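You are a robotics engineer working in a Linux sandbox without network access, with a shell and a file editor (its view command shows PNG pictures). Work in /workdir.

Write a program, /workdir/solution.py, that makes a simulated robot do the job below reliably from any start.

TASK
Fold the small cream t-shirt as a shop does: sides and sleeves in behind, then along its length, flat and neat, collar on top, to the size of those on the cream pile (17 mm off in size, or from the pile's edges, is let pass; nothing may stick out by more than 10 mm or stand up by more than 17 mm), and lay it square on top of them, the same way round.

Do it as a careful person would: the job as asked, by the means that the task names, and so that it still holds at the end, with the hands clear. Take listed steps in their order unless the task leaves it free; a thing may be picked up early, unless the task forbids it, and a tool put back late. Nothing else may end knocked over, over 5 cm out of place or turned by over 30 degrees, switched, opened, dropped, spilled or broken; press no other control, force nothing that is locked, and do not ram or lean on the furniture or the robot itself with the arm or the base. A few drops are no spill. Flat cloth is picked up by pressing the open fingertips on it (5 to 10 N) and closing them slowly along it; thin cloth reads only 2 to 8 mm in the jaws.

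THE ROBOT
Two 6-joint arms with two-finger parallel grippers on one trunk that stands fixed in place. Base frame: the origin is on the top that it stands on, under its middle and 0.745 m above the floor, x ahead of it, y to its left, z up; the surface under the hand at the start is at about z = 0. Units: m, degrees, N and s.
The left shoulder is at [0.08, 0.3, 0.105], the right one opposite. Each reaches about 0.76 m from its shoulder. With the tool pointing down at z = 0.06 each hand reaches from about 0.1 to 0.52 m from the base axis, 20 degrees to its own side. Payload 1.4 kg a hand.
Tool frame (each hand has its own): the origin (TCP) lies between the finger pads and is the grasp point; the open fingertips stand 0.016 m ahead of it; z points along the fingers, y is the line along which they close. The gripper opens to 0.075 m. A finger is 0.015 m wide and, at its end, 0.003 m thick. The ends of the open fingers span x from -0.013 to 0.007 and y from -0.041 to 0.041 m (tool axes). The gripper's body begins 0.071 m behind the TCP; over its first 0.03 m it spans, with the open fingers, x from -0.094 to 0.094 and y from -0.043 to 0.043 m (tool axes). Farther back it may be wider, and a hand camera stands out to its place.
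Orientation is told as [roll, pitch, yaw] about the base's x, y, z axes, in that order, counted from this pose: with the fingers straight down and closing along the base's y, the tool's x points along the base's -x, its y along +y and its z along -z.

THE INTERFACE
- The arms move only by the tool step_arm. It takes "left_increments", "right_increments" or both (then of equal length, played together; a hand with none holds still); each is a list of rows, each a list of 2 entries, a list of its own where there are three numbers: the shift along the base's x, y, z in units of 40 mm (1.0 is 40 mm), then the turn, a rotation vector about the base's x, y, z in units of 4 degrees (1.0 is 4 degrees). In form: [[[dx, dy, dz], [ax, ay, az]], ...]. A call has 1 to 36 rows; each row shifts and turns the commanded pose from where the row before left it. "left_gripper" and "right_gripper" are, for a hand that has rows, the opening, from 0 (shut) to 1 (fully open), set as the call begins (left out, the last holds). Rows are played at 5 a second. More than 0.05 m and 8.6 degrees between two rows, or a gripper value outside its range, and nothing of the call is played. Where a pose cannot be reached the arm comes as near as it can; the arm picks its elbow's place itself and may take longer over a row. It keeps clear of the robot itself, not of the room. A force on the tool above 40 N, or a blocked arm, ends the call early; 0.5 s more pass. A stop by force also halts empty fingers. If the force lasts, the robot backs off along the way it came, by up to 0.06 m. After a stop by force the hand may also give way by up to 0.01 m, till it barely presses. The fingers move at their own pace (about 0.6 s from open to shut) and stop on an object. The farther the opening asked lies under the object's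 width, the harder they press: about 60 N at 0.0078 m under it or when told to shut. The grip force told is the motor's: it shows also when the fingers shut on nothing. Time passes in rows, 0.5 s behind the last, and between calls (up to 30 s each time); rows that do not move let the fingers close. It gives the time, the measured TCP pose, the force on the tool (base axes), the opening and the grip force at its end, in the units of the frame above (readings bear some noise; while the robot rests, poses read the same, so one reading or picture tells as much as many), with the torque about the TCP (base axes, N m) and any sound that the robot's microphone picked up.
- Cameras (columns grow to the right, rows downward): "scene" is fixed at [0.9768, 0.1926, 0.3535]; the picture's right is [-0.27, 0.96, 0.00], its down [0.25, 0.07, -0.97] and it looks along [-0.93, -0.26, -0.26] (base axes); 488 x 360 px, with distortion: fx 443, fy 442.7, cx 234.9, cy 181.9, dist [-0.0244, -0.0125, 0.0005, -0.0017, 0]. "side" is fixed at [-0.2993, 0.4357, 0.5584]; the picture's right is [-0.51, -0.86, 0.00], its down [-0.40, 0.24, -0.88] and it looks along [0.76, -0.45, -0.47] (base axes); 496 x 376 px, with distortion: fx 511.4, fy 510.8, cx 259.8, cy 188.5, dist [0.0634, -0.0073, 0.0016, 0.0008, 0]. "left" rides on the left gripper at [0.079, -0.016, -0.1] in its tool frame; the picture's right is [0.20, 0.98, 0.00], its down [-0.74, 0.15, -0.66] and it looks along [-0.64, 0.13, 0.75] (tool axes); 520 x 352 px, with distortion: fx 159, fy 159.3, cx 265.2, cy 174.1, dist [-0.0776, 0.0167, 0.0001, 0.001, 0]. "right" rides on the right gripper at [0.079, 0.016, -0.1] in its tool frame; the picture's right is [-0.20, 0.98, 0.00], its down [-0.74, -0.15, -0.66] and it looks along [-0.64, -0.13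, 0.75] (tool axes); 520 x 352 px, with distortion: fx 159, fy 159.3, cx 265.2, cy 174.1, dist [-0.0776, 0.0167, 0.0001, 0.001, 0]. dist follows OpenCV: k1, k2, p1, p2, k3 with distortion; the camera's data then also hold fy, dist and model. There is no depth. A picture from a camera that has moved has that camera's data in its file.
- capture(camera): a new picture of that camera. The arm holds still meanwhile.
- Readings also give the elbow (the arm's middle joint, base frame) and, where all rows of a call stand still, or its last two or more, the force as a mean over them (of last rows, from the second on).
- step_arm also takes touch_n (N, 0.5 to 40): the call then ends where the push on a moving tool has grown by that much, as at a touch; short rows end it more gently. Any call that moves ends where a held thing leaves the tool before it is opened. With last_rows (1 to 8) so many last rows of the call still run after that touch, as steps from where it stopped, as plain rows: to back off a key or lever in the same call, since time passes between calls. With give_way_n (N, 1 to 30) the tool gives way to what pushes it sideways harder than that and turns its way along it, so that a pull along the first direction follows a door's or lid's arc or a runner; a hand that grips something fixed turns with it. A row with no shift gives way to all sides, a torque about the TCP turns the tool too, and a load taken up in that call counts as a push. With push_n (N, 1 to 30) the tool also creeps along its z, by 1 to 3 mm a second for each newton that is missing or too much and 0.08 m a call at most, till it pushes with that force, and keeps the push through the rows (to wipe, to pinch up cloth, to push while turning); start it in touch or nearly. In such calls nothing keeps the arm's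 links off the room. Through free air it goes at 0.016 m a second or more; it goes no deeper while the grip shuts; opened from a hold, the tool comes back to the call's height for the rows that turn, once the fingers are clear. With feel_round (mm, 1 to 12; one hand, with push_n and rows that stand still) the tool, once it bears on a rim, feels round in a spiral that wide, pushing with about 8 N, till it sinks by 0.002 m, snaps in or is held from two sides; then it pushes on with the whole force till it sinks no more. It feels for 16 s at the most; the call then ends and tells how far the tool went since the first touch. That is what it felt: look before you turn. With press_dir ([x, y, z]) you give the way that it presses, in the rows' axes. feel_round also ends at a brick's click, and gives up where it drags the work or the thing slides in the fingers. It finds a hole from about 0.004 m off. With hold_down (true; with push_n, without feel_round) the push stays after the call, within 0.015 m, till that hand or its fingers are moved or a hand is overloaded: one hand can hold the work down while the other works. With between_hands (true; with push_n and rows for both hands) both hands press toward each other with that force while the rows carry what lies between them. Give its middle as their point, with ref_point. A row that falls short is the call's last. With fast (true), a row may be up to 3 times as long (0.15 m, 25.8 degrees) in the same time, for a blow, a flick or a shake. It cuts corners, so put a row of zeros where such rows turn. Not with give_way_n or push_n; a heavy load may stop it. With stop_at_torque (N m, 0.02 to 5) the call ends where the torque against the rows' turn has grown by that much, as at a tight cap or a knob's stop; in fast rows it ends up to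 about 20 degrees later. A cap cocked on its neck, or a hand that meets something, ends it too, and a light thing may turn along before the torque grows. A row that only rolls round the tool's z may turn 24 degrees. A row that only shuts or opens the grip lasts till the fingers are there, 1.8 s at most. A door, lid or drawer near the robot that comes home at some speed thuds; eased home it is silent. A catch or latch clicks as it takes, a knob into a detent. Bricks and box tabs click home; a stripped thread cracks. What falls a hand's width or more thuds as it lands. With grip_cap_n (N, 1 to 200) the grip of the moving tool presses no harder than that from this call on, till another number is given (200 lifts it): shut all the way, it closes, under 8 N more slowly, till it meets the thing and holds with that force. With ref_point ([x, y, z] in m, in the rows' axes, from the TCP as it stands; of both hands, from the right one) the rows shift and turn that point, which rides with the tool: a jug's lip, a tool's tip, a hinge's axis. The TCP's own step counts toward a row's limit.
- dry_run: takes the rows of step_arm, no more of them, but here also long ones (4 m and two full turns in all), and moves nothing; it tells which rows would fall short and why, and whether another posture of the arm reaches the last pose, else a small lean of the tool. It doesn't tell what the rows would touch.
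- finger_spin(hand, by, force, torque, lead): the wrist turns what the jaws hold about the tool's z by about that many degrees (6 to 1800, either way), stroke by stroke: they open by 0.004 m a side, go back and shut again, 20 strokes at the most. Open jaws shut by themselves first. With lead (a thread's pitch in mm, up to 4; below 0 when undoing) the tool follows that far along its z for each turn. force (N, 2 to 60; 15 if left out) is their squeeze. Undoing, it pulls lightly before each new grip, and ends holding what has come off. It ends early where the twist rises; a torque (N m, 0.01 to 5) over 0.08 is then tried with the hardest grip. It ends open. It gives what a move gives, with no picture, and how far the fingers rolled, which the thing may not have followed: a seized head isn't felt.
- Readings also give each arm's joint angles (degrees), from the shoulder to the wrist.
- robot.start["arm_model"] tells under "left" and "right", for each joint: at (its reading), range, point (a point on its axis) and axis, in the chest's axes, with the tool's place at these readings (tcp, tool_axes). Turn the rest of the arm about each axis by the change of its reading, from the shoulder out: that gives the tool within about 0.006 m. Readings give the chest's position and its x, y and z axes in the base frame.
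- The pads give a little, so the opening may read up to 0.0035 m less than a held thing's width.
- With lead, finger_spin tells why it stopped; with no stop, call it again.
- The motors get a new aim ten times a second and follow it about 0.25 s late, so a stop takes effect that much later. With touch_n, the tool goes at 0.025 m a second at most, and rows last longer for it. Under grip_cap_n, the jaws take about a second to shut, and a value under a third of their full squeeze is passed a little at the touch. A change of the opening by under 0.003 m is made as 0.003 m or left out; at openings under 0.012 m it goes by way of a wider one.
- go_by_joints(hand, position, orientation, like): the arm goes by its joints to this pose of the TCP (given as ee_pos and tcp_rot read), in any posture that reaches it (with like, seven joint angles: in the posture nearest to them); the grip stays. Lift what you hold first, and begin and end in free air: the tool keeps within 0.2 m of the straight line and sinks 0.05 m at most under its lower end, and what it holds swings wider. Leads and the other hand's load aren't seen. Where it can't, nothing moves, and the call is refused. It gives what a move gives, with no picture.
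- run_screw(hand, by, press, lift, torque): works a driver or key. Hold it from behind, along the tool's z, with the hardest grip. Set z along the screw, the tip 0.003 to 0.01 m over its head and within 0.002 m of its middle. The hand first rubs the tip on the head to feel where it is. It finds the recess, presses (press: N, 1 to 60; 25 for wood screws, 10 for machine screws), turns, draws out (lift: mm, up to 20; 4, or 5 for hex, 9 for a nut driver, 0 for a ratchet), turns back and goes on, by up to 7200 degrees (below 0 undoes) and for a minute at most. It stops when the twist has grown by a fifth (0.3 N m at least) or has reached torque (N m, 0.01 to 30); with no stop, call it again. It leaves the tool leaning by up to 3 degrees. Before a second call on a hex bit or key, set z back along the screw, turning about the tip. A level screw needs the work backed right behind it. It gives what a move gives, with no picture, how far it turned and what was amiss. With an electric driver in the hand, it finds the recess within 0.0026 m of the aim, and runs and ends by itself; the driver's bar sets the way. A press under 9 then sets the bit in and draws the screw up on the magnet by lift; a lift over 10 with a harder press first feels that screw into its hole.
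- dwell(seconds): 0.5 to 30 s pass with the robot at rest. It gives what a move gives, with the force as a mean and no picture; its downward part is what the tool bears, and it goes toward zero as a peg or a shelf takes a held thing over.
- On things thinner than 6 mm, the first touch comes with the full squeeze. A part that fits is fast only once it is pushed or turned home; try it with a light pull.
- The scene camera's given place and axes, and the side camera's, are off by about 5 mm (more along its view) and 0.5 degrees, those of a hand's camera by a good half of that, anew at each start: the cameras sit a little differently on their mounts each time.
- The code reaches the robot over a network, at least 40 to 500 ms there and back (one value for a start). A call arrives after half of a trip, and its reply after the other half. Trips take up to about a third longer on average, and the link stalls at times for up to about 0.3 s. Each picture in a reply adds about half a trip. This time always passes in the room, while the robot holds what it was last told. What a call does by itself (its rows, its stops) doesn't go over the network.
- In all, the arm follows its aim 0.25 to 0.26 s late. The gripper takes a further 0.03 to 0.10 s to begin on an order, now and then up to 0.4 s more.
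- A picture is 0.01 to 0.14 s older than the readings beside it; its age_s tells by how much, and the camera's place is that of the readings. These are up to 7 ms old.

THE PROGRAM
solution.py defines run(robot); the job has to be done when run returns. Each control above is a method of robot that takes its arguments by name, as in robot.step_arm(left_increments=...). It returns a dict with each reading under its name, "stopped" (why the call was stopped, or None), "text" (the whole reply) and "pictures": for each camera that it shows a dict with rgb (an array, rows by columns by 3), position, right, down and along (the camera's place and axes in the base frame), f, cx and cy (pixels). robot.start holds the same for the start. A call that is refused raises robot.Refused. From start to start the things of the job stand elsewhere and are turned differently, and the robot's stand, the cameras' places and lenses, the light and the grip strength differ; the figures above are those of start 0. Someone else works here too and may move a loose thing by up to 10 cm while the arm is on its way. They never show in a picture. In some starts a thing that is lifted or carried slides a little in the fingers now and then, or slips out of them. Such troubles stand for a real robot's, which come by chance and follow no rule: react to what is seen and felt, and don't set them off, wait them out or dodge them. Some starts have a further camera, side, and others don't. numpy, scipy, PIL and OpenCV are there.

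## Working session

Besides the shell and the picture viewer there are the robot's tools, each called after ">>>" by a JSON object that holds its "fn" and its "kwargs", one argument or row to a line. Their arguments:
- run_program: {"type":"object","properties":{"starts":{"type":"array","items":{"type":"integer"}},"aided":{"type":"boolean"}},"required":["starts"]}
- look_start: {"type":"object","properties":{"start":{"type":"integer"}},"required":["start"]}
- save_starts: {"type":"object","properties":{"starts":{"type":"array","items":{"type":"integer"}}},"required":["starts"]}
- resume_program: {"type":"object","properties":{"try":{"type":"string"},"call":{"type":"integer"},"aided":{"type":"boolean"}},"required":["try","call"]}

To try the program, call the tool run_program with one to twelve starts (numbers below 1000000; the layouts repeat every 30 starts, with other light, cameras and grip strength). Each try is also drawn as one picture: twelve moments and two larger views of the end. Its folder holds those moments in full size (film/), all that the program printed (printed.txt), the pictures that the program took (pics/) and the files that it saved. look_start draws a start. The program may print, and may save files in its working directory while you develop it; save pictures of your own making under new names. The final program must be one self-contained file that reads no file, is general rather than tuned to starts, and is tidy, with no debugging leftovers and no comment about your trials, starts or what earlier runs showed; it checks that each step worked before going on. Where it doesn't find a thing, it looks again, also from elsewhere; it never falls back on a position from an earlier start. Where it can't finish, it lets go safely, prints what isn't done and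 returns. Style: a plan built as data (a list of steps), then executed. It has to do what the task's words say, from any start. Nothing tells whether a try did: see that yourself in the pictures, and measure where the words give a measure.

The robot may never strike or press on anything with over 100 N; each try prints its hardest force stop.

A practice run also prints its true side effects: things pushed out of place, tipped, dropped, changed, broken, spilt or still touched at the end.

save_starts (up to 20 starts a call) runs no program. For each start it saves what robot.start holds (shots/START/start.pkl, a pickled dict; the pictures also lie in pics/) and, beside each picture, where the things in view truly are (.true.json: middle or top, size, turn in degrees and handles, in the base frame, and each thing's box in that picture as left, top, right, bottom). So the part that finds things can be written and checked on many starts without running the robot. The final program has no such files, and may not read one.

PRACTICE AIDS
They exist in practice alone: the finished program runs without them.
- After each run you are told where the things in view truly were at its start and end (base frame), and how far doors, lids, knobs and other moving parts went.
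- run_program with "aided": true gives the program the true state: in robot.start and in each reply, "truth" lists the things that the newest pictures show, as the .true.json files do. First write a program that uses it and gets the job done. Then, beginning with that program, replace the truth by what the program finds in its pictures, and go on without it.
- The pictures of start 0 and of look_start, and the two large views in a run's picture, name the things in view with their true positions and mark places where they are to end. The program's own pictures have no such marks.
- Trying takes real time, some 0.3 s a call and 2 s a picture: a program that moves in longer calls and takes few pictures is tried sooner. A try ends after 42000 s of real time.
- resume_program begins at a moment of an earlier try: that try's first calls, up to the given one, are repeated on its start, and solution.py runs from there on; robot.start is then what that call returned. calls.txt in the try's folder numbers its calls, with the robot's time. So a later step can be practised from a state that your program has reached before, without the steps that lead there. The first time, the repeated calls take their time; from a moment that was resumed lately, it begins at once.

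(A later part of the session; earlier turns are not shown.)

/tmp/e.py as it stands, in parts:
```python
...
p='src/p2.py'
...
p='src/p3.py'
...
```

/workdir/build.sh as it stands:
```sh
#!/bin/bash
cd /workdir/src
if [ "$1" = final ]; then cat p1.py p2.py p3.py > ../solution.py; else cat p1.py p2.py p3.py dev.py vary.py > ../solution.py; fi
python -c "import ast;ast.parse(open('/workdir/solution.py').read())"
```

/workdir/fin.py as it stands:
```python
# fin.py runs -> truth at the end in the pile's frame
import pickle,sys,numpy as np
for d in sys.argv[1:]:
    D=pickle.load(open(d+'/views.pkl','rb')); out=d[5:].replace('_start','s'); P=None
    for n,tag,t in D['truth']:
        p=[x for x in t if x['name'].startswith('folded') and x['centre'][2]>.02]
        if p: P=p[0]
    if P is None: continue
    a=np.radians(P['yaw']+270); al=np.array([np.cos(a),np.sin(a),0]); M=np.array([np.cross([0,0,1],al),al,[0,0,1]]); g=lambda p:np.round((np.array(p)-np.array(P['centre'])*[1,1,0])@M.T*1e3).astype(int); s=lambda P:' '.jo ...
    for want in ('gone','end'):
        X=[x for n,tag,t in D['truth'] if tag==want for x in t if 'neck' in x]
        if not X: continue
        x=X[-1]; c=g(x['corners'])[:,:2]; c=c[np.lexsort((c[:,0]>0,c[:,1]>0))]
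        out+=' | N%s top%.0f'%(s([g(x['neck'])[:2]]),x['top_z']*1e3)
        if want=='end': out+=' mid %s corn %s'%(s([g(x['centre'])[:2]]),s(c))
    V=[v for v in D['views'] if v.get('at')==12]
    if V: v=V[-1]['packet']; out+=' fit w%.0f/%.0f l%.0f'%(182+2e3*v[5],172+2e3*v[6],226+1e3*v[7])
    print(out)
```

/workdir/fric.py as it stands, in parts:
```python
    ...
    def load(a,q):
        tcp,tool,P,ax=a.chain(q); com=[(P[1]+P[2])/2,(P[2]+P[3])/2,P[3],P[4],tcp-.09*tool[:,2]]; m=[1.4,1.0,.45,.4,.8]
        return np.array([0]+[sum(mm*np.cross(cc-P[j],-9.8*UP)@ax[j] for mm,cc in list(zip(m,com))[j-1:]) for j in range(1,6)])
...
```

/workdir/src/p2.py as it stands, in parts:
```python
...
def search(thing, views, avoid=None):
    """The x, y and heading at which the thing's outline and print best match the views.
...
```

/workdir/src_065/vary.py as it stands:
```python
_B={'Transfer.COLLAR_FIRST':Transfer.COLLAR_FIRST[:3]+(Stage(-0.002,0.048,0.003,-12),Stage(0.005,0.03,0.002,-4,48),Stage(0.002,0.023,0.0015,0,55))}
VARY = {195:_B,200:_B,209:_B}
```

```bash
cd /workdir; cp solution.py sol_069.py; rm -rf src_069; cp -r src src_069; head -c 1200 runs/069_start316/calls.txt; echo; grep -n -i "stop\|force" runs/069_start316/calls.txt | cut -c1-400 | head; cat runs/069_start316/pics/$(ls runs/069_start316/pics | tail -2 | head -1)
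```

```text
1 4.5 s step_arm
2 4.7 s capture
3 4.9 s capture
4 7.3 s step_arm
5 7.4 s capture
6 7.6 s capture
7 11.8 s step_arm
8 11.9 s capture
9 12.1 s capture
10 16.5 s step_arm
11 16.6 s capture
12 16.8 s capture
13 18.7 s step_arm
14 18.8 s capture
15 19.0 s capture
16 20.7 s step_arm
17 20.8 s capture
18 21.0 s capture
19 23.5 s step_arm
20 23.6 s capture
21 23.8 s capture
22 30.7 s step_arm
23 31.9 s step_arm
24 35.2 s step_arm
25 37.5 s step_arm
26 41.2 s step_arm
27 42.6 s step_arm
28 44.6 s step_arm
29 51.3 s step_arm
30 51.5 s capture
31 51.6 s capture
32 57.0 s step_arm
33 57.1 s capture
34 57.3 s capture
35 59.2 s step_arm
36 59.3 s capture
37 59.5 s capture
38 61.2 s step_arm
39 61.3 s capture
40 61.5 s capture
41 64.0 s step_arm
42 64.1 s capture
43 64.3 s capture
44 65.9 s step_arm
45 67.1 s step_arm
46 70.0 s step_arm
47 71.2 s step_arm
48 74.5 s step_arm
49 76.7 s step_arm
50 79.3 s step_arm
51 80.6 s step_arm
52 82.0 s step_arm
53 84.2 s step_arm
54 88.2 s step_arm
55 88.3 s capture
56 88.5 s capture
57 97.3 s step_arm
58 98.3 s step_arm
59 98.5 s capture
60 98.7 s capture
61 100.6 s step_arm
62 100.7 s capture
63 100.9 s capture
64 102.7 s step_arm
65 102.8 s capture
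66 103
{"position": [0.389, 0.2114, 0.346], "right": [-0.9305, -0.3195, -0.179], "down": [-0.3661, 0.8284, 0.4241], "along": [0.0127, 0.4601, -0.8878], "f": 159.0, "cx": 265.2, "cy": 174.1, "fy": 159.3, "dist": [-0.0776, 0.0167, 0.0001, 0.001, 0], "model": "radial", "age_s": 0.103}
```

```bash
cd /workdir && cat > endv.py <<'E'
# endv.py out runs... -> the two last hand views, cropped round the print
import sys,glob,cv2,numpy as np
rows=[]; S=400
for run in sys.argv[2:]:
    d='runs/'+run.replace('s','_start'); fs=sorted(glob.glob(d+'/pics/*.png'))[-2:]; ims=[]
    for f in fs:
        im=cv2.imread(f); L=np.log(cv2.GaussianBlur(im.astype(np.float32),(0,0),1)+4); p=np.clip(L[...,0]-1.5*L[...,1]+.5*L[...,2]-.1,0,.2)*(im.max(2)>70); p=cv2.GaussianBlur(p,(0,0),14); y,x=np.unravel_index(p.argmax(),p.shape); s=S/210
        im=cv2.warpAffine(im,np.array([[s,0,S/2-s*x],[0,s,S/2-s*y]]),(S,S),flags=cv2.INTER_CUBIC); im=np.clip(im*(240/np.percentile(im,98)),0,255).astype(np.uint8); cv2.putText(im,run,(4,16),0,.5,(255,255,0),1); ims.append(im)
    rows.append(np.hstack(ims))
while len(rows)%2: rows.append(0*rows[0])
cv2.imwrite(sys.argv[1],np.vstack([np.hstack(rows[i:i+2]) for i in range(0,len(rows),2)]),[1,88])
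E
python endv.py v/e.jpg 069s313 069s316 069s318 069s321 069s323 069s302; awk '{printf "%s:%s%s ", $1,$2,substr($4,1,1)}' runs/069_start316/calls.txt
```

```text
1:4.5s 2:4.7c 3:4.9c 4:7.3s 5:7.4c 6:7.6c 7:11.8s 8:11.9c 9:12.1c 10:16.5s 11:16.6c 12:16.8c 13:18.7s 14:18.8c 15:19.0c 16:20.7s 17:20.8c 18:21.0c 19:23.5s 20:23.6c 21:23.8c 22:30.7s 23:31.9s 24:35.2s 25:37.5s 26:41.2s 27:42.6s 28:44.6s 29:51.3s 30:51.5c 31:51.6c 32:57.0s 33:57.1c 34:57.3c 35:59.2s 36:59.3c 37:59.5c 38:61.2s 39:61.3c 40:61.5c 41:64.0s 42:64.1c 43:64.3c 44:65.9s 45:67.1s 46:70.0s 47:71.2s 48:74.5s 49:76.7s 50:79.3s 51:80.6s 52:82.0s 53:84.2s 54:88.2s 55:88.3c 56:88.5c 57:97.3s 58:98.3s 59:98.5c 60:98.7c 61:100.6s 62:100.7c 63:100.9c 64:102.7s 65:102.8c 66:103.0c 67:105.5s 68:105.6c 69:105.8c 70:108.8s 71:110.2s 72:112.0s 73:114.7s 74:116.1s 75:118.9s 76:120.3s 77:122.2s 78:130.4s 79:132.5s 80:132.7c 81:132.9c 82:139.5s 83:139.7c 84:139.9c 85:141.8s 86:141.9c 87:142.1c 88:143.8s 89:143.9c 90:144.1c 91:146.6s 92:146.7c 93:146.9c 94:150.0s 95:151.2s 96:153.1s 97:155.8s 98:155.9c 99:156.2c 100:158.2s 101:158.3c 102:158.6c 103:160.6s 104:160.8c 105:160.9c 106:163.0s 107:164.4s 108:166.3s 109:175.0s 110:175.1c 111:175.3c 112:177.4s 113:179.1s 114:180.7s 115:186.2s 116:187.5s 117:188.9s 118:191.3s 119:191.4c 120:191.6c 121:197.3s 122:197.4c 123:197.6c 124:199.2s 125:199.3c 126:199.5c 127:203.1s 128:203.3c 129:203.5c 130:205.5s 131:206.9s 132:209.2s 133:210.8s 134:212.8s 135:213.9s 136:215.1s 137:216.4s 138:218.1s 139:219.9s 140:221.1s 141:222.3s 142:224.8s 143:228.3s 144:228.4c 145:230.8s 146:232.7s 147:235.1s 148:236.9s 149:238.4s 150:240.4s 151:242.7s 152:245.1s 153:246.9s 154:249.0s 155:250.2s 156:251.9s 157:256.6s 158:258.2s 159:259.9s 160:260.9s 161:262.0s 162:263.0s 163:264.2s 164:265.7s 165:266.7s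 166:269.0s 167:270.6s 168:271.6s 169:272.7s 170:273.7s 171:274.9s 172:276.6s 173:277.7s 174:279.5s 175:281.2s 176:282.2s 177:283.2s 178:284.3s 179:285.5s 180:287.0s 181:288.0s 182:290.2s 183:291.9s 184:293.0s 185:294.1s 186:295.1s 187:296.3s 188:297.9s 189:298.9s 190:302.7s 191:304.3s 192:306.0s 193:307.2s 194:308.6s 195:310.9s 196:312.6s 197:313.8s 198:315.3s 199:320.2s 200:320.3c 201:322.8s 202:322.9c 
```

View /workdir/v/e.jpg

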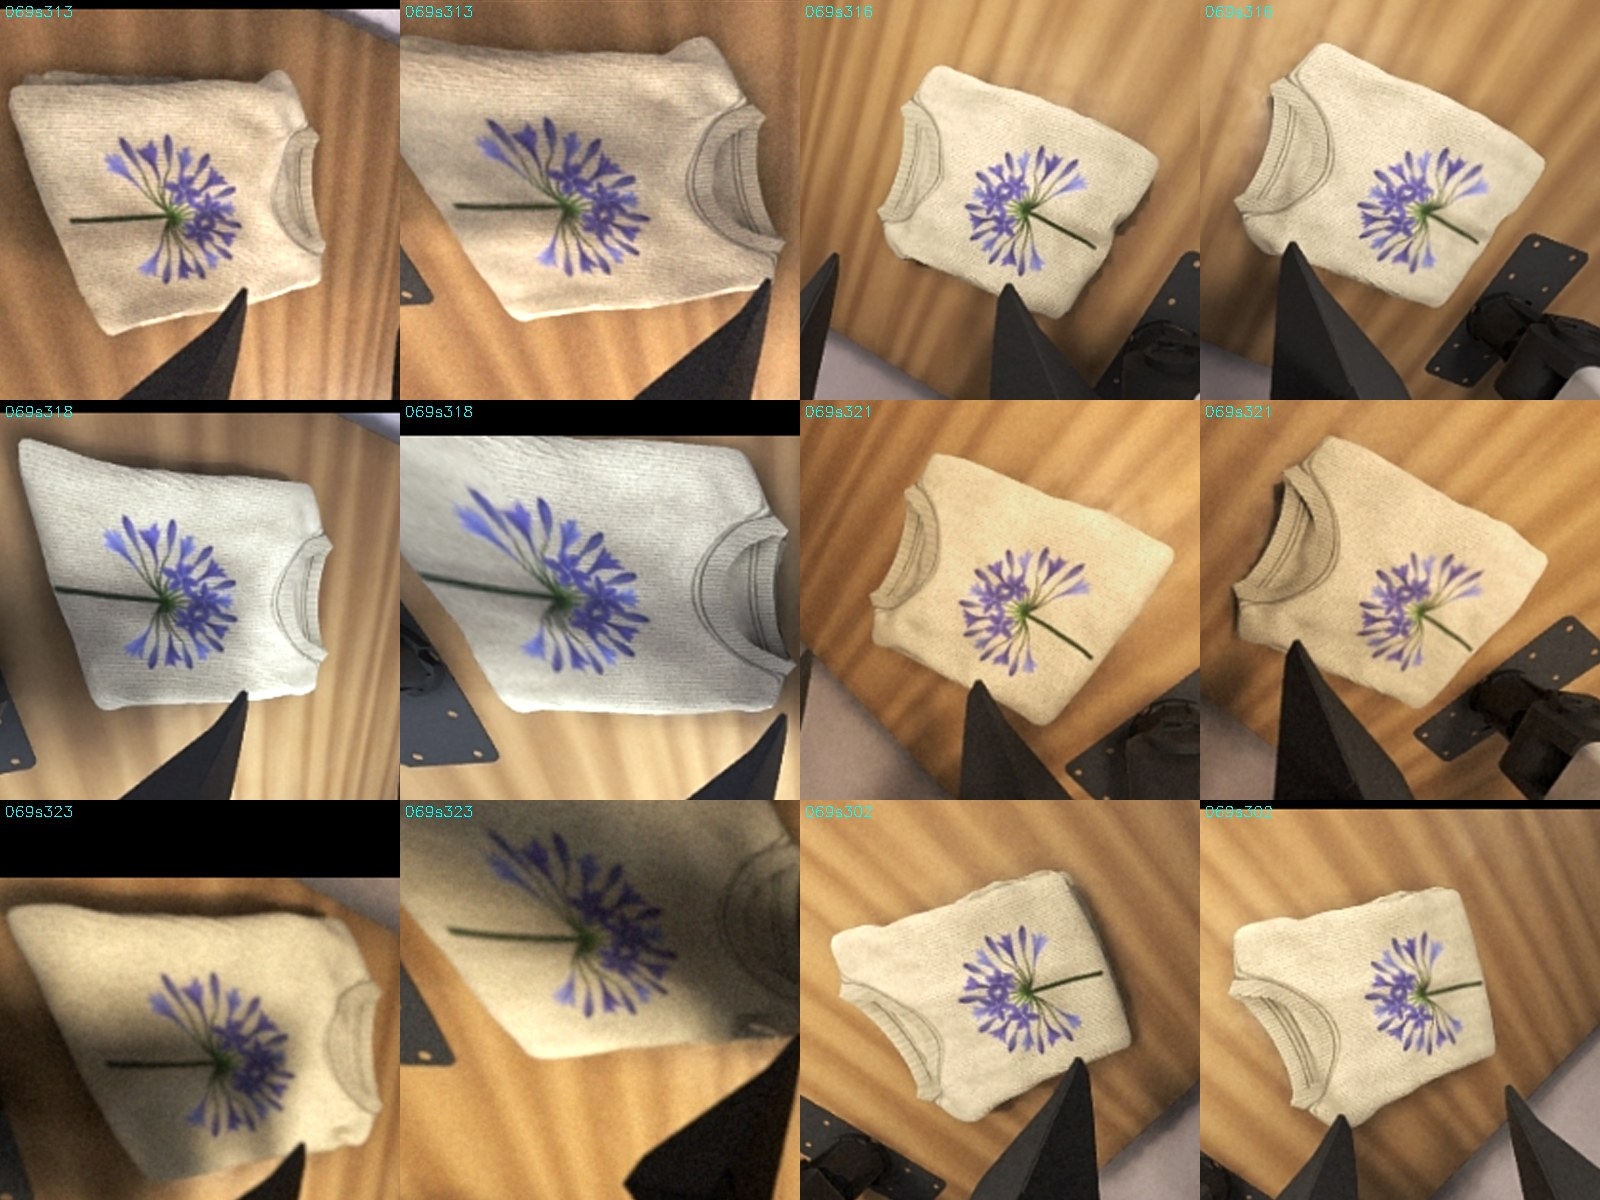

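View /workdir/runs/069_start302/film.png

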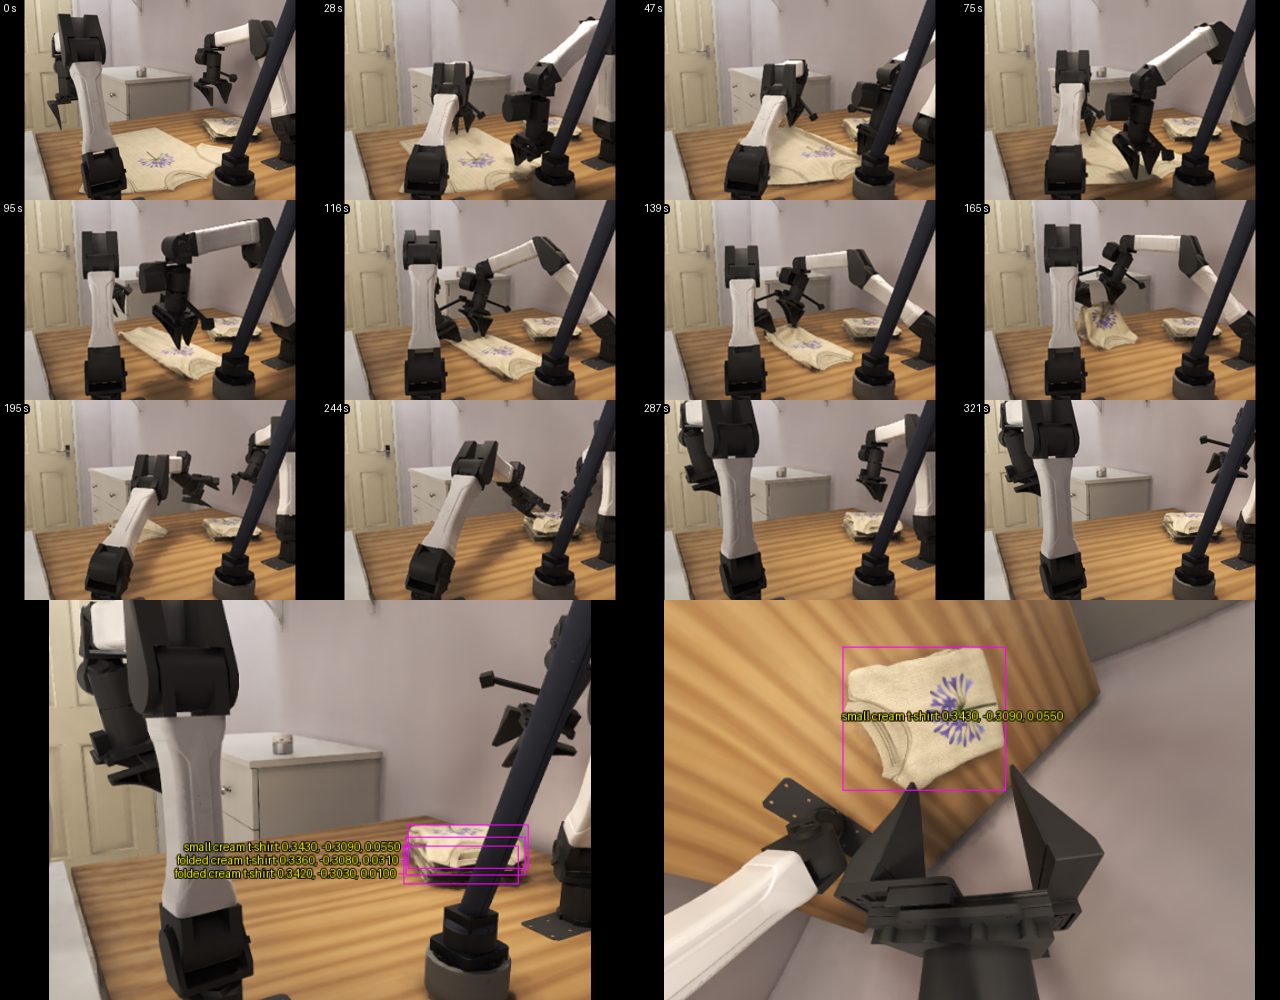

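```bash
cd /workdir && export OMP_NUM_THREADS=1 OPENBLAS_NUM_THREADS=1 && cat pats.py pats2.py stereo.py src/vary.py lg.sh; python pats.py runs/067_start* runs/065_start* | cut -c1-220; ./build.sh
```

```text
import pickle,sys,numpy as np
for d in sys.argv[1:]:
    D=pickle.load(open(d+'/views.pkl','rb')); V=[v for v in D['views'] if v.get('at')==8][-1]['packet']
    print(d[5:].replace('_start','s'),'table w%.0f/%.0f l%.0f'%(182+2e3*V[5],172+2e3*V[6],226+1e3*V[7]),*['%.0f'%(x['top_z']*1e3) for n,tag,t in D['truth'] if tag=='pat' for x in t if 'neck' in x])
import pickle,sys,numpy as np
for d in sys.argv[1:]:
    D=pickle.load(open(d+'/views.pkl','rb')); pl=max([x for x in D['start']['truth'] if 'folded' in x['name']],key=lambda x:x['centre'][2])
    a=np.radians(pl['yaw']+270); al=np.array([np.cos(a),np.sin(a),0]); M=np.array([np.cross([0,0,1],al),al,[0,0,1]]); c=np.array(pl['centre'])*[1,1,0]; f=lambda p:(np.array(p)-c)@M.T*1e3
    X=[x for n,tag,t in D['truth'] if tag=='gone' for x in t if 'neck' in x][-1:]+[x for n,tag,t in D['truth'] if tag=='pat' for x in t if 'neck' in x]
    print(d[-3:],end=' ')
    for x in X[:5]+X[-1:]:
        C=f(x['corners']); C=C[np.argsort(C[:,1])][2:]; C=C[np.argsort(C[:,0])]
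        print('N%3.0f,%4.0f M%2.0f,%2.0f,%4.1f F%3.0f,%3.0f |'%(*f(x['neck'])[:2],*f(x['centre']),*C[:,1]),end='')
    print()
import sys,glob
from top import *
from scipy.ndimage import gaussian_filter
def relief(views,P,sig=3.0):
    grid=np.stack(np.meshgrid(np.arange(-.08,.0801,.002),np.arange(-.1,.1001,.002)),-1)
    hs=np.arange(.0,.07,.002); S=[]
    blur=lambda im,s:cv2.GaussianBlur(im,(0,0),s)
    for h in hs:
        L=[]
        for v in views:
            im=v.from_above(v.light,P.lay(grid,P.top+h)).astype(np.float32); im=np.nan_to_num(im-cv2.GaussianBlur(im,(9,9),2.0)); L.append(im)
        a,b=L; S.append(blur(a*b,sig)/np.sqrt((blur(a*a,sig)+2e-5)*(blur(b*b,sig)+2e-5)))
    S=np.array(S); S=gaussian_filter(S,(.7,1.5,1.5)); return hs[S.argmax(0)]+P.top,S.max(0),grid
ims=[]
for d in sys.argv[1:]:
    D=pickle.load(open(d+'/views.pkl','rb')); V=[v for v in D['views'] if v.get('at')==12][-2:]
    if len(V)<2: continue
    P=Pile(); P.values=V[-1]['pile']; H,C,g=relief([mk(v) for v in V],P)
    x=[x for n,tag,t in D['truth'] if tag=='end' for x in t if 'neck' in x][-1]
    ok=C>.6; k=np.argmax(np.where(ok,H,0))
    print(d[5:],'true %.0f'%(x['top_z']*1e3),'p99 %.0f p95 %.0f'%tuple(np.percentile(H[ok],[99,95])*1e3),'cover %.2f'%ok.mean(),'piletop %.0f'%(P.top*1e3),(g.reshape(-1,2)[k]*1e3).round())
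    im=cv2.applyColorMap(np.clip((H-.045)/.045*255,0,255).astype(np.uint8),cv2.COLORMAP_JET); im=(im*np.where(ok,1,.35)[...,None]).astype(np.uint8); im=cv2.resize(im,None,fx=2.4,fy=2.4); cv2.putText(im,d[-3:]+' %.0f'%(x['top_z']*1e3),(4,16),0,.5,(255,255,255),1); ims.append(im)
while len(ims)%7: ims.append(0*ims[0])
cv2.imwrite('v/t.jpg',np.vstack([np.hstack(ims[i:i+7]) for i in range(0,len(ims),7)]))
VARY = {}
#!/bin/bash
# lg.sh run from to : compact log of the moves from the press on
sed -n "/^== $2/,/^== $3/p" runs/${1/s/_start}/log.txt | sed -n '/push/,$p' | sed -E 's/ w[0-9]+ / /; s/pile \[.*//; s/ marks.*shirt/ S/; s/ dq.*//; s/([0-9][0-9])\.[0-9]?/\1/g; s/  +/ /g; s/\[ /[/g; s/ \]/]/g' | awk '/^ miss/{printf "%s",$0;next}{printf "\n%s",$0}' | cut -c1-${4:-210}
067s270 table w200/177 l248 98 109 100 92 98 99 97 107 106 101
067s272 table w190/172 l232 98 80 80 80 80 80 80 79 80 80
067s273 table w190/157 l227 95 76 76 77 76 77 77 77 76 77
067s274 table w195/170 l234 101 90 79 79 75 76 76 77 77 77
067s282 table w192/170 l233 98 77 76 76 74 74 74 74 74 74
067s285 table w189/164 l234 95 77 77 77 77 77 77 77 77 77
067s290 table w178/167 l238 94 82 82 82 82 81 80 80 80 80
067s299 table w193/167 l237 88 82 82 77 78 78 76 77 77 76
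065s180 table w191/182 l238 100 90 89 87 90 91 91 85 85 84
065s181 table w186/159 l238 97 77 77 75 75 72 73 73 73 73
065s182 table w185/168 l237 102 90 89 89 89 86 85 82 84 83
065s190 table w187/155 l232 93 76 74 74 74 74 74 74 74 73
065s191 table w186/154 l238 91 77 77 77 77 76 76 73 72 72
065s192 table w191/174 l237 104 85 86 85 83 83 83 77 77 77
065s195 table w186/166 l240 110 92 92 92 92 87 85 81 82 82
065s197 table w178/161 l246 95 80 80 80 80 80 75 75 75 75
065s199 table w198/156 l225 100 90 88 88 89 84 79 79 79 78
065s200 table w195/161 l233 106 88 87 87 89 87 85 83 82 83
065s208 table w195/167 l232 102 81 81 81 81 78 72 73 73 73
065s209 table w185/162 l237 101 91 90 90 90 88 85 83 83 80
```

>>> {"fn": "run_program", "kwargs": {
  "starts": [316,302,308],
  "aided": true
}}

```text
start 316: the program ran to its end; ended at 345 s after 253 calls; force stops 0; side effects: none; picture: runs/070_start316/film.png
truly, at the start (base frame, m): small cream t-shirt middle [0.427, -0.122, 0.002], its own corners (two of the hem, then the upper outer ends) [[0.19, 0.037, 0.002], [0.202, -0.296, 0.002], [0.551, -0.37, 0.003], [0.533, 0.134, 0.003]], the middle of its top edge [0.63, -0.115, 0.002], 100% lying open; folded cream t-shirt middle [0.279, 0.221, 0.031], turned -94.0 degrees; folded cream t-shirt middle [0.277, 0.209, 0.01], turned -97.0 degrees; paper offcut middle [0.28, -0.58, 0.015], its own corners [[0.223, -0.545, 0.015], [0.218, -0.605, 0.015], [0.337, -0.615, 0.015], [0.342, -0.555, 0.015]], 100% lying open; desk fan middle [0.702, -0.595, 0.215], turned -20.0 degrees
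truly, at the end (base frame, m): small cream t-shirt middle [0.263, 0.22, 0.055], its own corners (two of the hem, then the upper outer ends) [[0.325, 0.24, 0.043], [0.319, 0.194, 0.047], [0.329, 0.261, 0.057], [0.327, 0.168, 0.043]], the middle of its top edge [0.38, 0.209, 0.043], 27% lying open; folded cream t-shirt middle [0.279, 0.221, 0.031], turned -94.0 degrees; folded cream t-shirt middle [0.277, 0.209, 0.01], turned -97.0 degrees; paper offcut middle [0.28, -0.58, 0.015], its own corners [[0.223, -0.545, 0.015], [0.218, -0.605, 0.015], [0.337, -0.615, 0.015], [0.342, -0.555, 0.015]], 100% lying open
The shirt lies folded on the pile: it is 4 mm off in size, 4 mm off the pile's edges, 17 mm thicker than the others.

start 302: the program ran to its end; ended at 329 s after 237 calls; force stops 0; side effects: none; picture: runs/070_start302/film.png
truly, at the start (base frame, m): small cream t-shirt middle [0.301, 0.078, 0.002], its own corners (two of the hem, then the upper outer ends) [[0.54, -0.078, 0.002], [0.524, 0.255, 0.002], [0.174, 0.324, 0.003], [0.198, -0.18, 0.003]], the middle of its top edge [0.098, 0.068, 0.002], 100% lying open; folded cream t-shirt middle [0.336, -0.307, 0.031], turned 69.0 degrees; folded cream t-shirt middle [0.342, -0.303, 0.01], turned 67.0 degrees; paper offcut middle [0.37, 0.53, 0.015], its own corners [[0.427, 0.495, 0.015], [0.432, 0.555, 0.015], [0.313, 0.565, 0.015], [0.308, 0.505, 0.015]], 100% lying open; blank watercolour sheet middle [0.355, 0.68, 0.015], its own corners [[0.445, 0.625, 0.015], [0.439, 0.744, 0.015], [0.265, 0.735, 0.015], [0.271, 0.616, 0.015]], 100% lying open
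truly, at the end (base frame, m): small cream t-shirt middle [0.346, -0.308, 0.055], its own corners (two of the hem, then the upper outer ends) [[0.293, -0.292, 0.048], [0.309, -0.248, 0.048], [0.27, -0.333, 0.056], [0.308, -0.228, 0.048]], the middle of its top edge [0.24, -0.258, 0.043], 27% lying open; folded cream t-shirt middle [0.337, -0.308, 0.031], turned 69.0 degrees; folded cream t-shirt middle [0.342, -0.303, 0.01], turned 67.0 degrees
The shirt lies folded on the pile: it is 1 mm off in size, 13 mm off the pile's edges, 16 mm thicker than the others.

start 308: the program ran to its end; ended at 314 s after 231 calls; force stops 0; side effects: none; picture: runs/070_start308/film.png
truly, at the start (base frame, m): small cream t-shirt middle [0.354, -0.103, 0.002], its own corners (two of the hem, then the upper outer ends) [[0.117, 0.056, 0.002], [0.129, -0.277, 0.002], [0.478, -0.351, 0.003], [0.46, 0.153, 0.003]], the middle of its top edge [0.557, -0.096, 0.002], 100% lying open; folded cream t-shirt middle [0.303, 0.349, 0.031], turned -94.0 degrees; folded cream t-shirt middle [0.302, 0.337, 0.01], turned -96.0 degrees; paper offcut middle [0.23, -0.53, 0.015], its own corners [[0.173, -0.495, 0.015], [0.168, -0.555, 0.015], [0.287, -0.565, 0.015], [0.292, -0.505, 0.015]], 100% lying open; desk fan middle [0.652, -0.545, 0.215], turned -20.0 degrees; desk fan speed dial middle [0.628, -0.611, 0.062], turned to 0.0 degrees (shut 0.0, open 120.0); desk fan vanes middle [0.637, -0.585, 0.28], turned to 0.0 degrees (shut 0.0, open 180.0); blank watercolour sheet middle [0.245, -0.68, 0.015], its own corners [[0.155, -0.625, 0.015], [0.161, -0.744, 0.015], [0.335, -0.735, 0.015], [0.329, -0.616, 0.015]], 100% lying open
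truly, at the end (base frame, m): small cream t-shirt middle [0.282, 0.35, 0.055], its own corners (two of the hem, then the upper outer ends) [[0.313, 0.354, 0.054], [0.293, 0.304, 0.054], [0.342, 0.372, 0.059], [0.347, 0.303, 0.049]], the middle of its top edge [0.396, 0.348, 0.043], 27% lying open; folded cream t-shirt middle [0.303, 0.349, 0.031], turned -94.0 degrees; folded cream t-shirt middle [0.302, 0.337, 0.01], turned -96.0 degrees; paper offcut middle [0.23, -0.53, 0.015], its own corners [[0.173, -0.495, 0.015], [0.168, -0.555, 0.015], [0.287, -0.565, 0.015], [0.292, -0.505, 0.015]], 100% lying open; desk fan middle [0.652, -0.545, 0.215], turned -20.0 degrees; desk fan vanes middle [0.637, -0.585, 0.28], turned to 0.0 degrees (shut 0.0, open 180.0)
truly, parts that move: desk fan speed dial turns from 0 (shut) to 120 (open) degrees: 0 at the start, 0 to 0 on the way, 0 at the end; desk fan vanes turns from 0 (shut) to 180 (open) degrees: 0 at the start, 0 to 0 on the way, 0 at the end
The shirt lies folded on the pile: it is 2 mm off in size, 12 mm off the pile's edges, 11 mm thicker than the others.
```

```bash
cd /workdir; export OMP_NUM_THREADS=1 OPENBLAS_NUM_THREADS=1 && ./build.sh final; python pats.py runs/070_start*; python fin.py runs/070_start*; python pats2.py runs/070_start*; python stereo.py runs/070_start* runs/067_start27[234] runs/067_start290; cat > forces.py <<'E'
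import pickle,sys,re,numpy as np
for d in sys.argv[1:]:
    D=pickle.load(open(d+'/views.pkl','rb')); R=[]
    for i,c in enumerate(D['calls']):
        if 'text' not in c: continue
        t=float(re.search(r'\bt: ([\d.]+)',c['text']).group(1))
        for s in ('left','right'):
            F=np.array(eval(re.search(s+r'_contact_force: (\[.*?\])',c['text']).group(1))); R.append((np.linalg.norm(F),t,s[0],F.round().astype(int)))
    R.sort(key=lambda r:-r[0]); print(d[5:],*['%.0fN t%.0f %s %s'%r for r in R[:4]],sep=' | ')
E
python forces.py runs/070_start* runs/067_start* runs/065_start*; grep -h "^==" runs/070_start316/log.txt | head -0; grep -n "CUT" runs/070_start*/log.txt | cut -c1-300
```

```text
070s302 table w186/165 l235 92 78 77 77 76 76
070s308 table w187/160 l234 101 81 77 77 77 77
070s316 table w188/164 l233 101 85 77 77 77 77
070s302 | N11,-104 top93 | N12,-108 top76 mid 3,8 corn -78,-105 99,-91 -88,100 74,116 fit w189/160 l231
070s308 | N-1,-86 top102 | N-5,-93 top77 mid 0,21 corn -93,-81 84,-97 -78,120 81,117 fit w188/159 l226
070s316 | N6,-98 top103 | N5,-102 top77 mid 2,16 corn -99,-73 90,-97 -72,119 84,108 fit w191/160 l231
302 N 11,-103 M 3, 7,58.0 F 96,109 |N 11,-105 M 4, 8,57.0 F 96,114 |N 10,-107 M 3,10,56.0 F 98,115 |N  9,-107 M 2,10,56.0 F101,115 |N 11,-107 M 3,10,55.0 F101,117 |N 11,-107 M 3,10,55.0 F101,118 |
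308 N -1, -86 M 1,21,59.0 F104,109 |N -3, -89 M 1,20,58.0 F104,112 |N -4, -93 M 0,21,56.0 F115,111 |N -5, -93 M-0,22,55.0 F120,112 |N -5, -93 M 0,21,55.0 F118,112 |N -5, -93 M 0,21,55.0 F120,117 |
316 N  6, -98 M 3,16,59.0 F106,103 |N  6, -99 M 3,18,58.0 F107,107 |N  5,-102 M 2,19,56.0 F116,107 |N  5,-102 M 2,18,55.0 F119,107 |N  5,-102 M 2,16,55.0 F118,107 |N  5,-102 M 2,16,55.0 F119,108 |
070_start302 true 76 p99 108 p95 92 cover 0.74 piletop 40 [  16. -100.]
070_start308 true 77 p99 112 p95 96 cover 0.72 piletop 44 [ 60. -58.]
070_start316 true 77 p99 109 p95 93 cover 0.58 piletop 41 [ 60. -14.]
067_start272 true 80 p99 103 p95 89 cover 0.77 piletop 41 [-58. -20.]
067_start273 true 77 p99 109 p95 89 cover 0.46 piletop 41 [ 62. -28.]
067_start274 true 77 p99 94 p95 90 cover 0.64 piletop 40 [62.  4.]
067_start290 true 80 p99 110 p95 100 cover 0.61 piletop 42 [  10. -100.]
070_start302 | 13N t211 r [  4 -10   8] | 12N t210 r [ 3 -8  8] | 11N t34 r [-1 -1 11] | 10N t74 r [ 0  3 10]
070_start308 | 10N t70 l [-3 -2  9] | 9N t68 r [1 1 9] | 9N t28 l [-1  0  9] | 9N t111 r [-1 -1  9]
070_start316 | 14N t118 r [ 0 -4 13] | 12N t121 r [-3 -3 12] | 11N t123 r [-2 -3 11] | 11N t108 r [ 0 -4 10]
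067_start270 | 11N t193 l [-2  2 11] | 10N t92 l [-1  1 10] | 10N t190 r [ 2 -1 10] | 10N t193 r [ 0 -1 10]
067_start272 | 11N t143 r [-1  0 10] | 10N t273 r [-4  2  8] | 10N t263 r [-4  2  8] | 10N t68 r [-1  2  9]
067_start273 | 10N t344 l [-1 -2 10] | 9N t82 l [-1 -3  9] | 9N t261 r [ 0 -8  5] | 9N t368 l [ 0 -1  9]
067_start274 | 10N t340 l [ 2 -2 10] | 10N t341 l [ 3 -1  9] | 10N t379 l [ 2 -1  9] | 10N t380 l [3 0 9]
067_start282 | 9N t42 l [-3  1  8] | 9N t261 r [-2  1  8] | 8N t77 l [0 0 8] | 8N t87 r [-1 -1  8]
067_start285 | 19N t210 r [  3 -14  12] | 12N t209 r [ 4 -9  7] | 10N t80 r [ 0  3 10] | 10N t39 r [-2 -1 10]
067_start290 | 11N t169 l [-2  2 11] | 11N t170 l [-1  2 11] | 10N t70 l [ 1 -1 10] | 10N t162 l [ 0  2 10]
067_start299 | 10N t86 l [ 2  0 10] | 10N t90 l [ 2  0 10] | 10N t273 l [-3  6  7] | 8N t193 r [ 0 -2  8]
065_start180 | 10N t31 r [ 1  0 10] | 10N t64 r [0 3 9] | 9N t63 l [ 0 -1  9] | 9N t288 r [3 0 9]
065_start181 | 10N t311 l [ 1 -1 10] | 10N t300 l [ 0 -1 10] | 9N t75 l [ 0 -4  9] | 9N t116 l [0 1 9]
065_start182 | 11N t70 l [ 1  0 11] | 10N t269 r [-5  3  8] | 10N t31 r [-2 -1 10] | 10N t71 r [ 0  2 10]
065_start190 | 10N t65 r [ 0  1 10] | 10N t67 l [-2 -2  9] | 9N t255 l [ 0 -1  9] | 9N t256 l [2 0 9]
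065_start191 | 10N t377 l [ 3 -1  9] | 10N t376 l [ 1 -1 10] | 10N t79 l [-2  1 10] | 10N t82 l [-2 -3  9]
065_start192 | 10N t86 l [ 1  0 10] | 9N t281 r [-4  0  9] | 9N t86 r [-2 -1  9] | 9N t224 l [-4  7  5]
065_start195 | 10N t267 r [-6  1  8] | 9N t37 r [-2 -1  9] | 9N t41 l [0 0 9] | 9N t257 r [-5  2  7]
065_start197 | 11N t70 l [-2 -4 10] | 10N t301 l [ 3  0 10] | 10N t68 r [ 1  0 10] | 10N t302 l [4 1 9]
065_start199 | 12N t158 r [-1  0 12] | 11N t154 r [ 0 -1 10] | 10N t76 l [-1 -2 10] | 9N t159 r [-2 -1  9]
065_start200 | 10N t40 r [-1  0 10] | 10N t78 l [ 2 -1 10] | 9N t80 r [-2  3  9] | 9N t245 r [-3 -7  5]
065_start208 | 11N t294 l [ 3  0 10] | 10N t295 l [ 3  2 10] | 9N t110 l [0 1 9] | 9N t305 l [2 0 9]
065_start209 | 12N t242 r [-4 -9  7] | 11N t75 l [ 1  0 10] | 10N t241 l [-3  7  7] | 10N t72 l [ 1  0 10]
```

View /workdir/v/t.jpg

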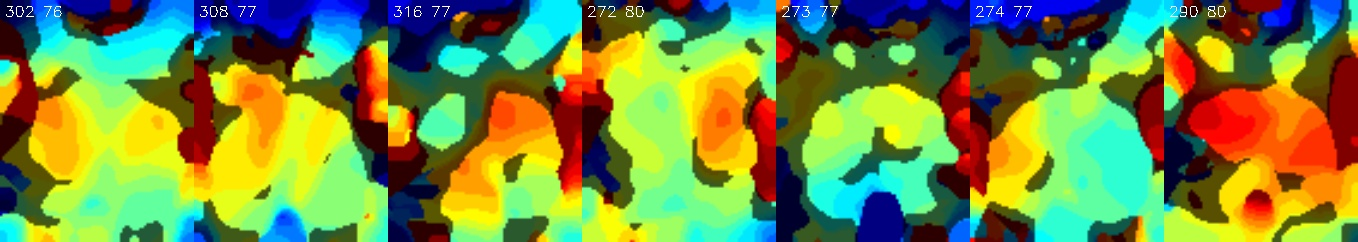

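```bash
cd /workdir && ./lg.sh 070s316 5 7 230; echo; echo; ./lg.sh 070s316 9 11 200
```

```text
t108 n8 push=7.0 tips [322 29 2.3] [300 -65 13] gap [51 51] Fz 4.0 10 
 fit37 l [100] tip own [-45 328] z3.0 S [642 -55 172] [-9.8 -23 8.7 10 96 77 -1.5 83 85 -8.6 2.4] 
 fit38 r [90] tip own [52 338] z13 S [642 -55 173] [-9.9 -24 11 10 96 77 -1.3 83 86 -8.9 2.3] 
t115 n6 push=7.0 open=0.0 tips [326 23 1.7] [297 -65 14] gap [6.6 3.5] Fz 7.9 7.1 
t117 n5 push=7.0 open=0.052 tips [326 23 1.7] [303 -64 15] gap [6.6 51] Fz 7.7 8.1 
t118 n5 push=10 tips [326 23 1.7] [303 -64 15] gap [6.6 51] Fz 7.8 13 
t121 n6 push=10 open=0.0 tips [326 23 1.6] [298 -64 15] gap [6.6 2.3] Fz 8.0 11 
t123 n3 tips [326 23 1.6] [298 -64 15] gap [6.6 2.3] Fz 7.4 10 
t124 n3 tips [324 25 3.3] [295 -68 22] gap [6.6 2.3] Fz 0.7 -1.2 
t126 n6 tips [349 27 45] [327 -74 51] gap [6.6 2.3] Fz -2.0 -1.8  miss [-6.9 3.2 -2.9] [-5.2 2.2 -2.6]
t128 n7 tips [386 20 96] [367 -83 100] gap [6.6 2.3] Fz -2.2 0.0  miss [-1.3 0.7 -1.4] [-2.3 -0.2 0.6]
t129 n4 tips [372 20 71] [355 -81 72] gap [6.6 2.3] Fz 0.0 1.0  miss [-1.6 -0.7 0.8] [-1.5 -0.5 0.5]
t132 n9 tips [280 35 26] [263 -66 25] gap [6.6 2.3] Fz 0.4 2.0  miss [6.7 -0.8 4.7] [4.8 -0.2 1.3]
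t133 n3 tips [274 35 23] [259 -65 26] gap [6.6 2.3] Fz 0.1 -0.2  miss [0.6 -0.9 1.] [1.3 0.4 1.5]
t134 n3 open=0.028 tips [269 40 19] [258 -66 25] gap [27 28] Fz 0.8 0.6 
t137 n7 tips [260 51 98] [251 -94 90] gap [27 28] Fz -1.2 -0.4  miss [4.8 0.9 0.1] [-1.5 -2.3 -4.9]
== 6 check the hem call 86
t139 n10 open=0.075 tips [440 79 150] [415 -132 148] gap [74 74] Fz -1.8 -1.4  miss [-3.6 1.5 2.] [-1.8 1.7 0.7]
 fit39 l [93] tip own [-95 145] z149 S [577 -33 174] [-10 -28 8.8 10 97 75 -3.4 83 84 -9.6 1.9] 
 fit40 r [96] tip own [114 152] z149 S [578 -35 174] [-10 -32 8.7 11 95 78 -2.3 82 86 -8.9 2.3] 
== 7 fold the shirt in half along its length call 91



t198 n5 push=7.0 tips [369 251 196] [236 -50 13] gap [69 69] Fz -2.0 5.2 
t204 n27 push=3.0 open=None tips [369 251 196] [319 -152 11] gap [69 70] Fz -1.2 2.2 
t205 n3 tips [369 251 196] [320 -158 20] gap [69 69] Fz -1.0 -1.3 
t207 n4 tips [371 252 195] [322 -158 86] gap [69 69] Fz 1.8 -0.7  miss [0.9 1. 0.8] [2.1 -0.8 1.]
t209 n8 open=0.075 tips [334 4.2 172] [295 -110 189] gap [74 74] Fz -1.4 -0.5  miss [-1.8 0.8 -0.5] [0.8 2.3 2.4]
 fit69 l [80] tip own [-101 -18] z171 S [310 -96 176] [-0. -94 3. -3.5 8.6 -2.7 -1.7 -1.7] 
 fit70 r [98] tip own [13 13] z189 S [310 -98 176] [-0. -141 3.9 -4.6 10 -2.8 -2. -1.2] 
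== 10 lay it on the pile call 146
t215 n23 open=0.075 tips [248 255 138] [244 149 134] gap [74 74] Fz -0.4 0.5  miss [0.2 -0.1 -0.8] [0.5 -4.4 -4.1]
 fit73 l [92] tip own [-351 82] z138 S [310 -98 176] [-0. -147 4. -4.5 11 -2.8 -2. -1.2] 
 fit74 r [97] tip own [-241 79] z131 S [310 -98 176] [-0. -148 4. -4.6 11 -2.8 -2. -1.2] 
t217 n3 open=0.075 tips [270 257 115] [264 149 113] gap [74 74] Fz 0.0 0.6  miss [1.5 1.2 0.5] [-0.9 0. 2.1]
 fit75 l [97] tip own [-352 60] z115 S [310 -98 176] [-0. -150 4. -4.6 11 -2.8 -2. -1.2] 
 fit76 r [100] tip own [-244 60] z113 S [310 -98 176] [-0. -151 3.9 -4.6 11 -2.8 -2. -1.2] 
t221 n14 open=0.06 tips [314 2.5 87] [308 -199 87] gap [59 60] Fz 0.2 0.2  miss [-1.6 0.6 -0.2] [-0. 0.5 -0.7]
 fit77 l [93] tip own [-97 1.3] z88 S [310 -97 176] [-0. -110 3.6 -4.2 10 -2.9 -1.8 -1.5] 
 fit78 r [92] tip own [104 -6.1] z87 S [310 -96 176] [-0. -26 3.3 -5. 9. -2.9 -1.7 -0.8] 
t223 n6 tips [314 -8. 52] [308 -185 51] gap [59 60] Fz 1.3 0.4  miss [-0.2 0.4 -0.3] [-1. -0.2 -1.1]
t225 n4 tips [315 -9.7 34] [309 -182 35] gap [59 60] Fz 1.5 1.1  miss [0.2 -0.9 0.4] [-0.1 3. 1.]
t227 n8 push=3.0 tips [316 -11 25] [309 -181 30] gap [59 59] Fz 4.1 5.4 
t230 n9 push=3.0 tips [311 -48 28] [314 -140 29] gap [59 60] Fz 2.4 1.5 
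t230 n2 push=3.0 tips [310 -58 28] [315 -135 29] gap [59 60] Fz 5.2 2.7 
t232 n3 push=3.0 tips [311 -60 28] [317 -136 29] gap [59 60] Fz 1.1 2.0 
t233 n3 open=0.036 tips [310 -51 19] [315 -140 20] gap [35 35] Fz 0.9 1.4 
t235 n3 open=0.018 tips [311 -51 15] [312 -144 14] gap [17 16] Fz 1.4 0.6 
t236 n3 open=0.0 tips [310 -50 15] [311 -145 14] gap [8.2 8.6] Fz 1.9 2.0 
t237 n3 tips [310 -50 13] [312 -143 13] gap [8.2 8.6] Fz 1.8 1.9 
t238 n3 tips [308 -48 17] [307 -143 21] gap [8.2 8.6] Fz -0.6 -1.0 
t241 n9 tips [306 -48 122] [307 -138 126] gap [7.8 8.2] Fz -0.8 -1.0  miss [-4.6 3.3 -7.1] [-4.3 -1.9 -3.4]
t245 n14 tips [247 146 173] [248 56 168] gap [7.8 8.2] Fz -0.2 -0.9  miss [0.8 2. 2.4] [-0.1 -3.7 -3.]
 fit85 l [97] tip own [-239 76] z172 S [310 -96 176] [-0. -16 3.3 -4.9 9.3 -2.9 -1.7 -0.8] 
t248 n8 tips [241 242 166] [245 156 163] gap [7.8 8.2] Fz 0.6 -0.8  miss [-2.4 -1.3 -0.2] [0.8 -3.5 -0.9]
t250 n6 tips [263 248 112] [264 161 116] gap [7.8 8.2] Fz 0.7 0.9  miss [-0.7 3.9 -2.9] [0.6 0.7 1.4]
t253 n9 tips [312 240 71] [312 157 75] gap [7.8 8.2] Fz -1.6 1.3  miss [1.5 -0.2 0.4] [1.3 1.1 4.2]
t256 n6 tips [281 243 64] [283 161 61] gap [7.8 8.2] Fz 0.2 0.1  miss [1.1 0.2 -0.1] [3.3 2.2 -2.7]
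t257 n3 open=0.038 tips [281 243 64] [281 162 61] gap [7.8 38] Fz 0.1 0.2 
t259 n7 tips [280 243 64] [273 107 126] gap [7.8 38] Fz 0.9 -1.5  miss [-0.4 -0.2 0.1] [-3.7 2.7 -0.8]
t262 n7 tips [280 243 64] [283 157 83] gap [7.8 38] Fz 0.3 0.0  miss [0. -0. -0.1] [0.3 -3.9 1.4]
t264 n9 push=3.0 tips [280 243 64] [286 160 71] gap [7.8 38] Fz 0.3 1.4 
t266 n3 open=0.038 tips [278 242 64] [286 160 71] gap [37 38] Fz 0.9 1.8 
t268 n7 tips [288 297 131] [286 160 71] gap [37 38] Fz -0.6 1.2  miss [4.6 -1. 1.5] [0. 0.1 -0.]
t270 n3 tips [287 297 131] [285 159 73] gap [37 38] Fz -0.6 0.2 
t271 n5 tips [288 299 131] [282 156 106] gap [37 38] Fz 1.0 -0.7  miss [1.2 1.6 -0.8] [-1. -4.5 -15]
== 11 smooth it out call 199
```

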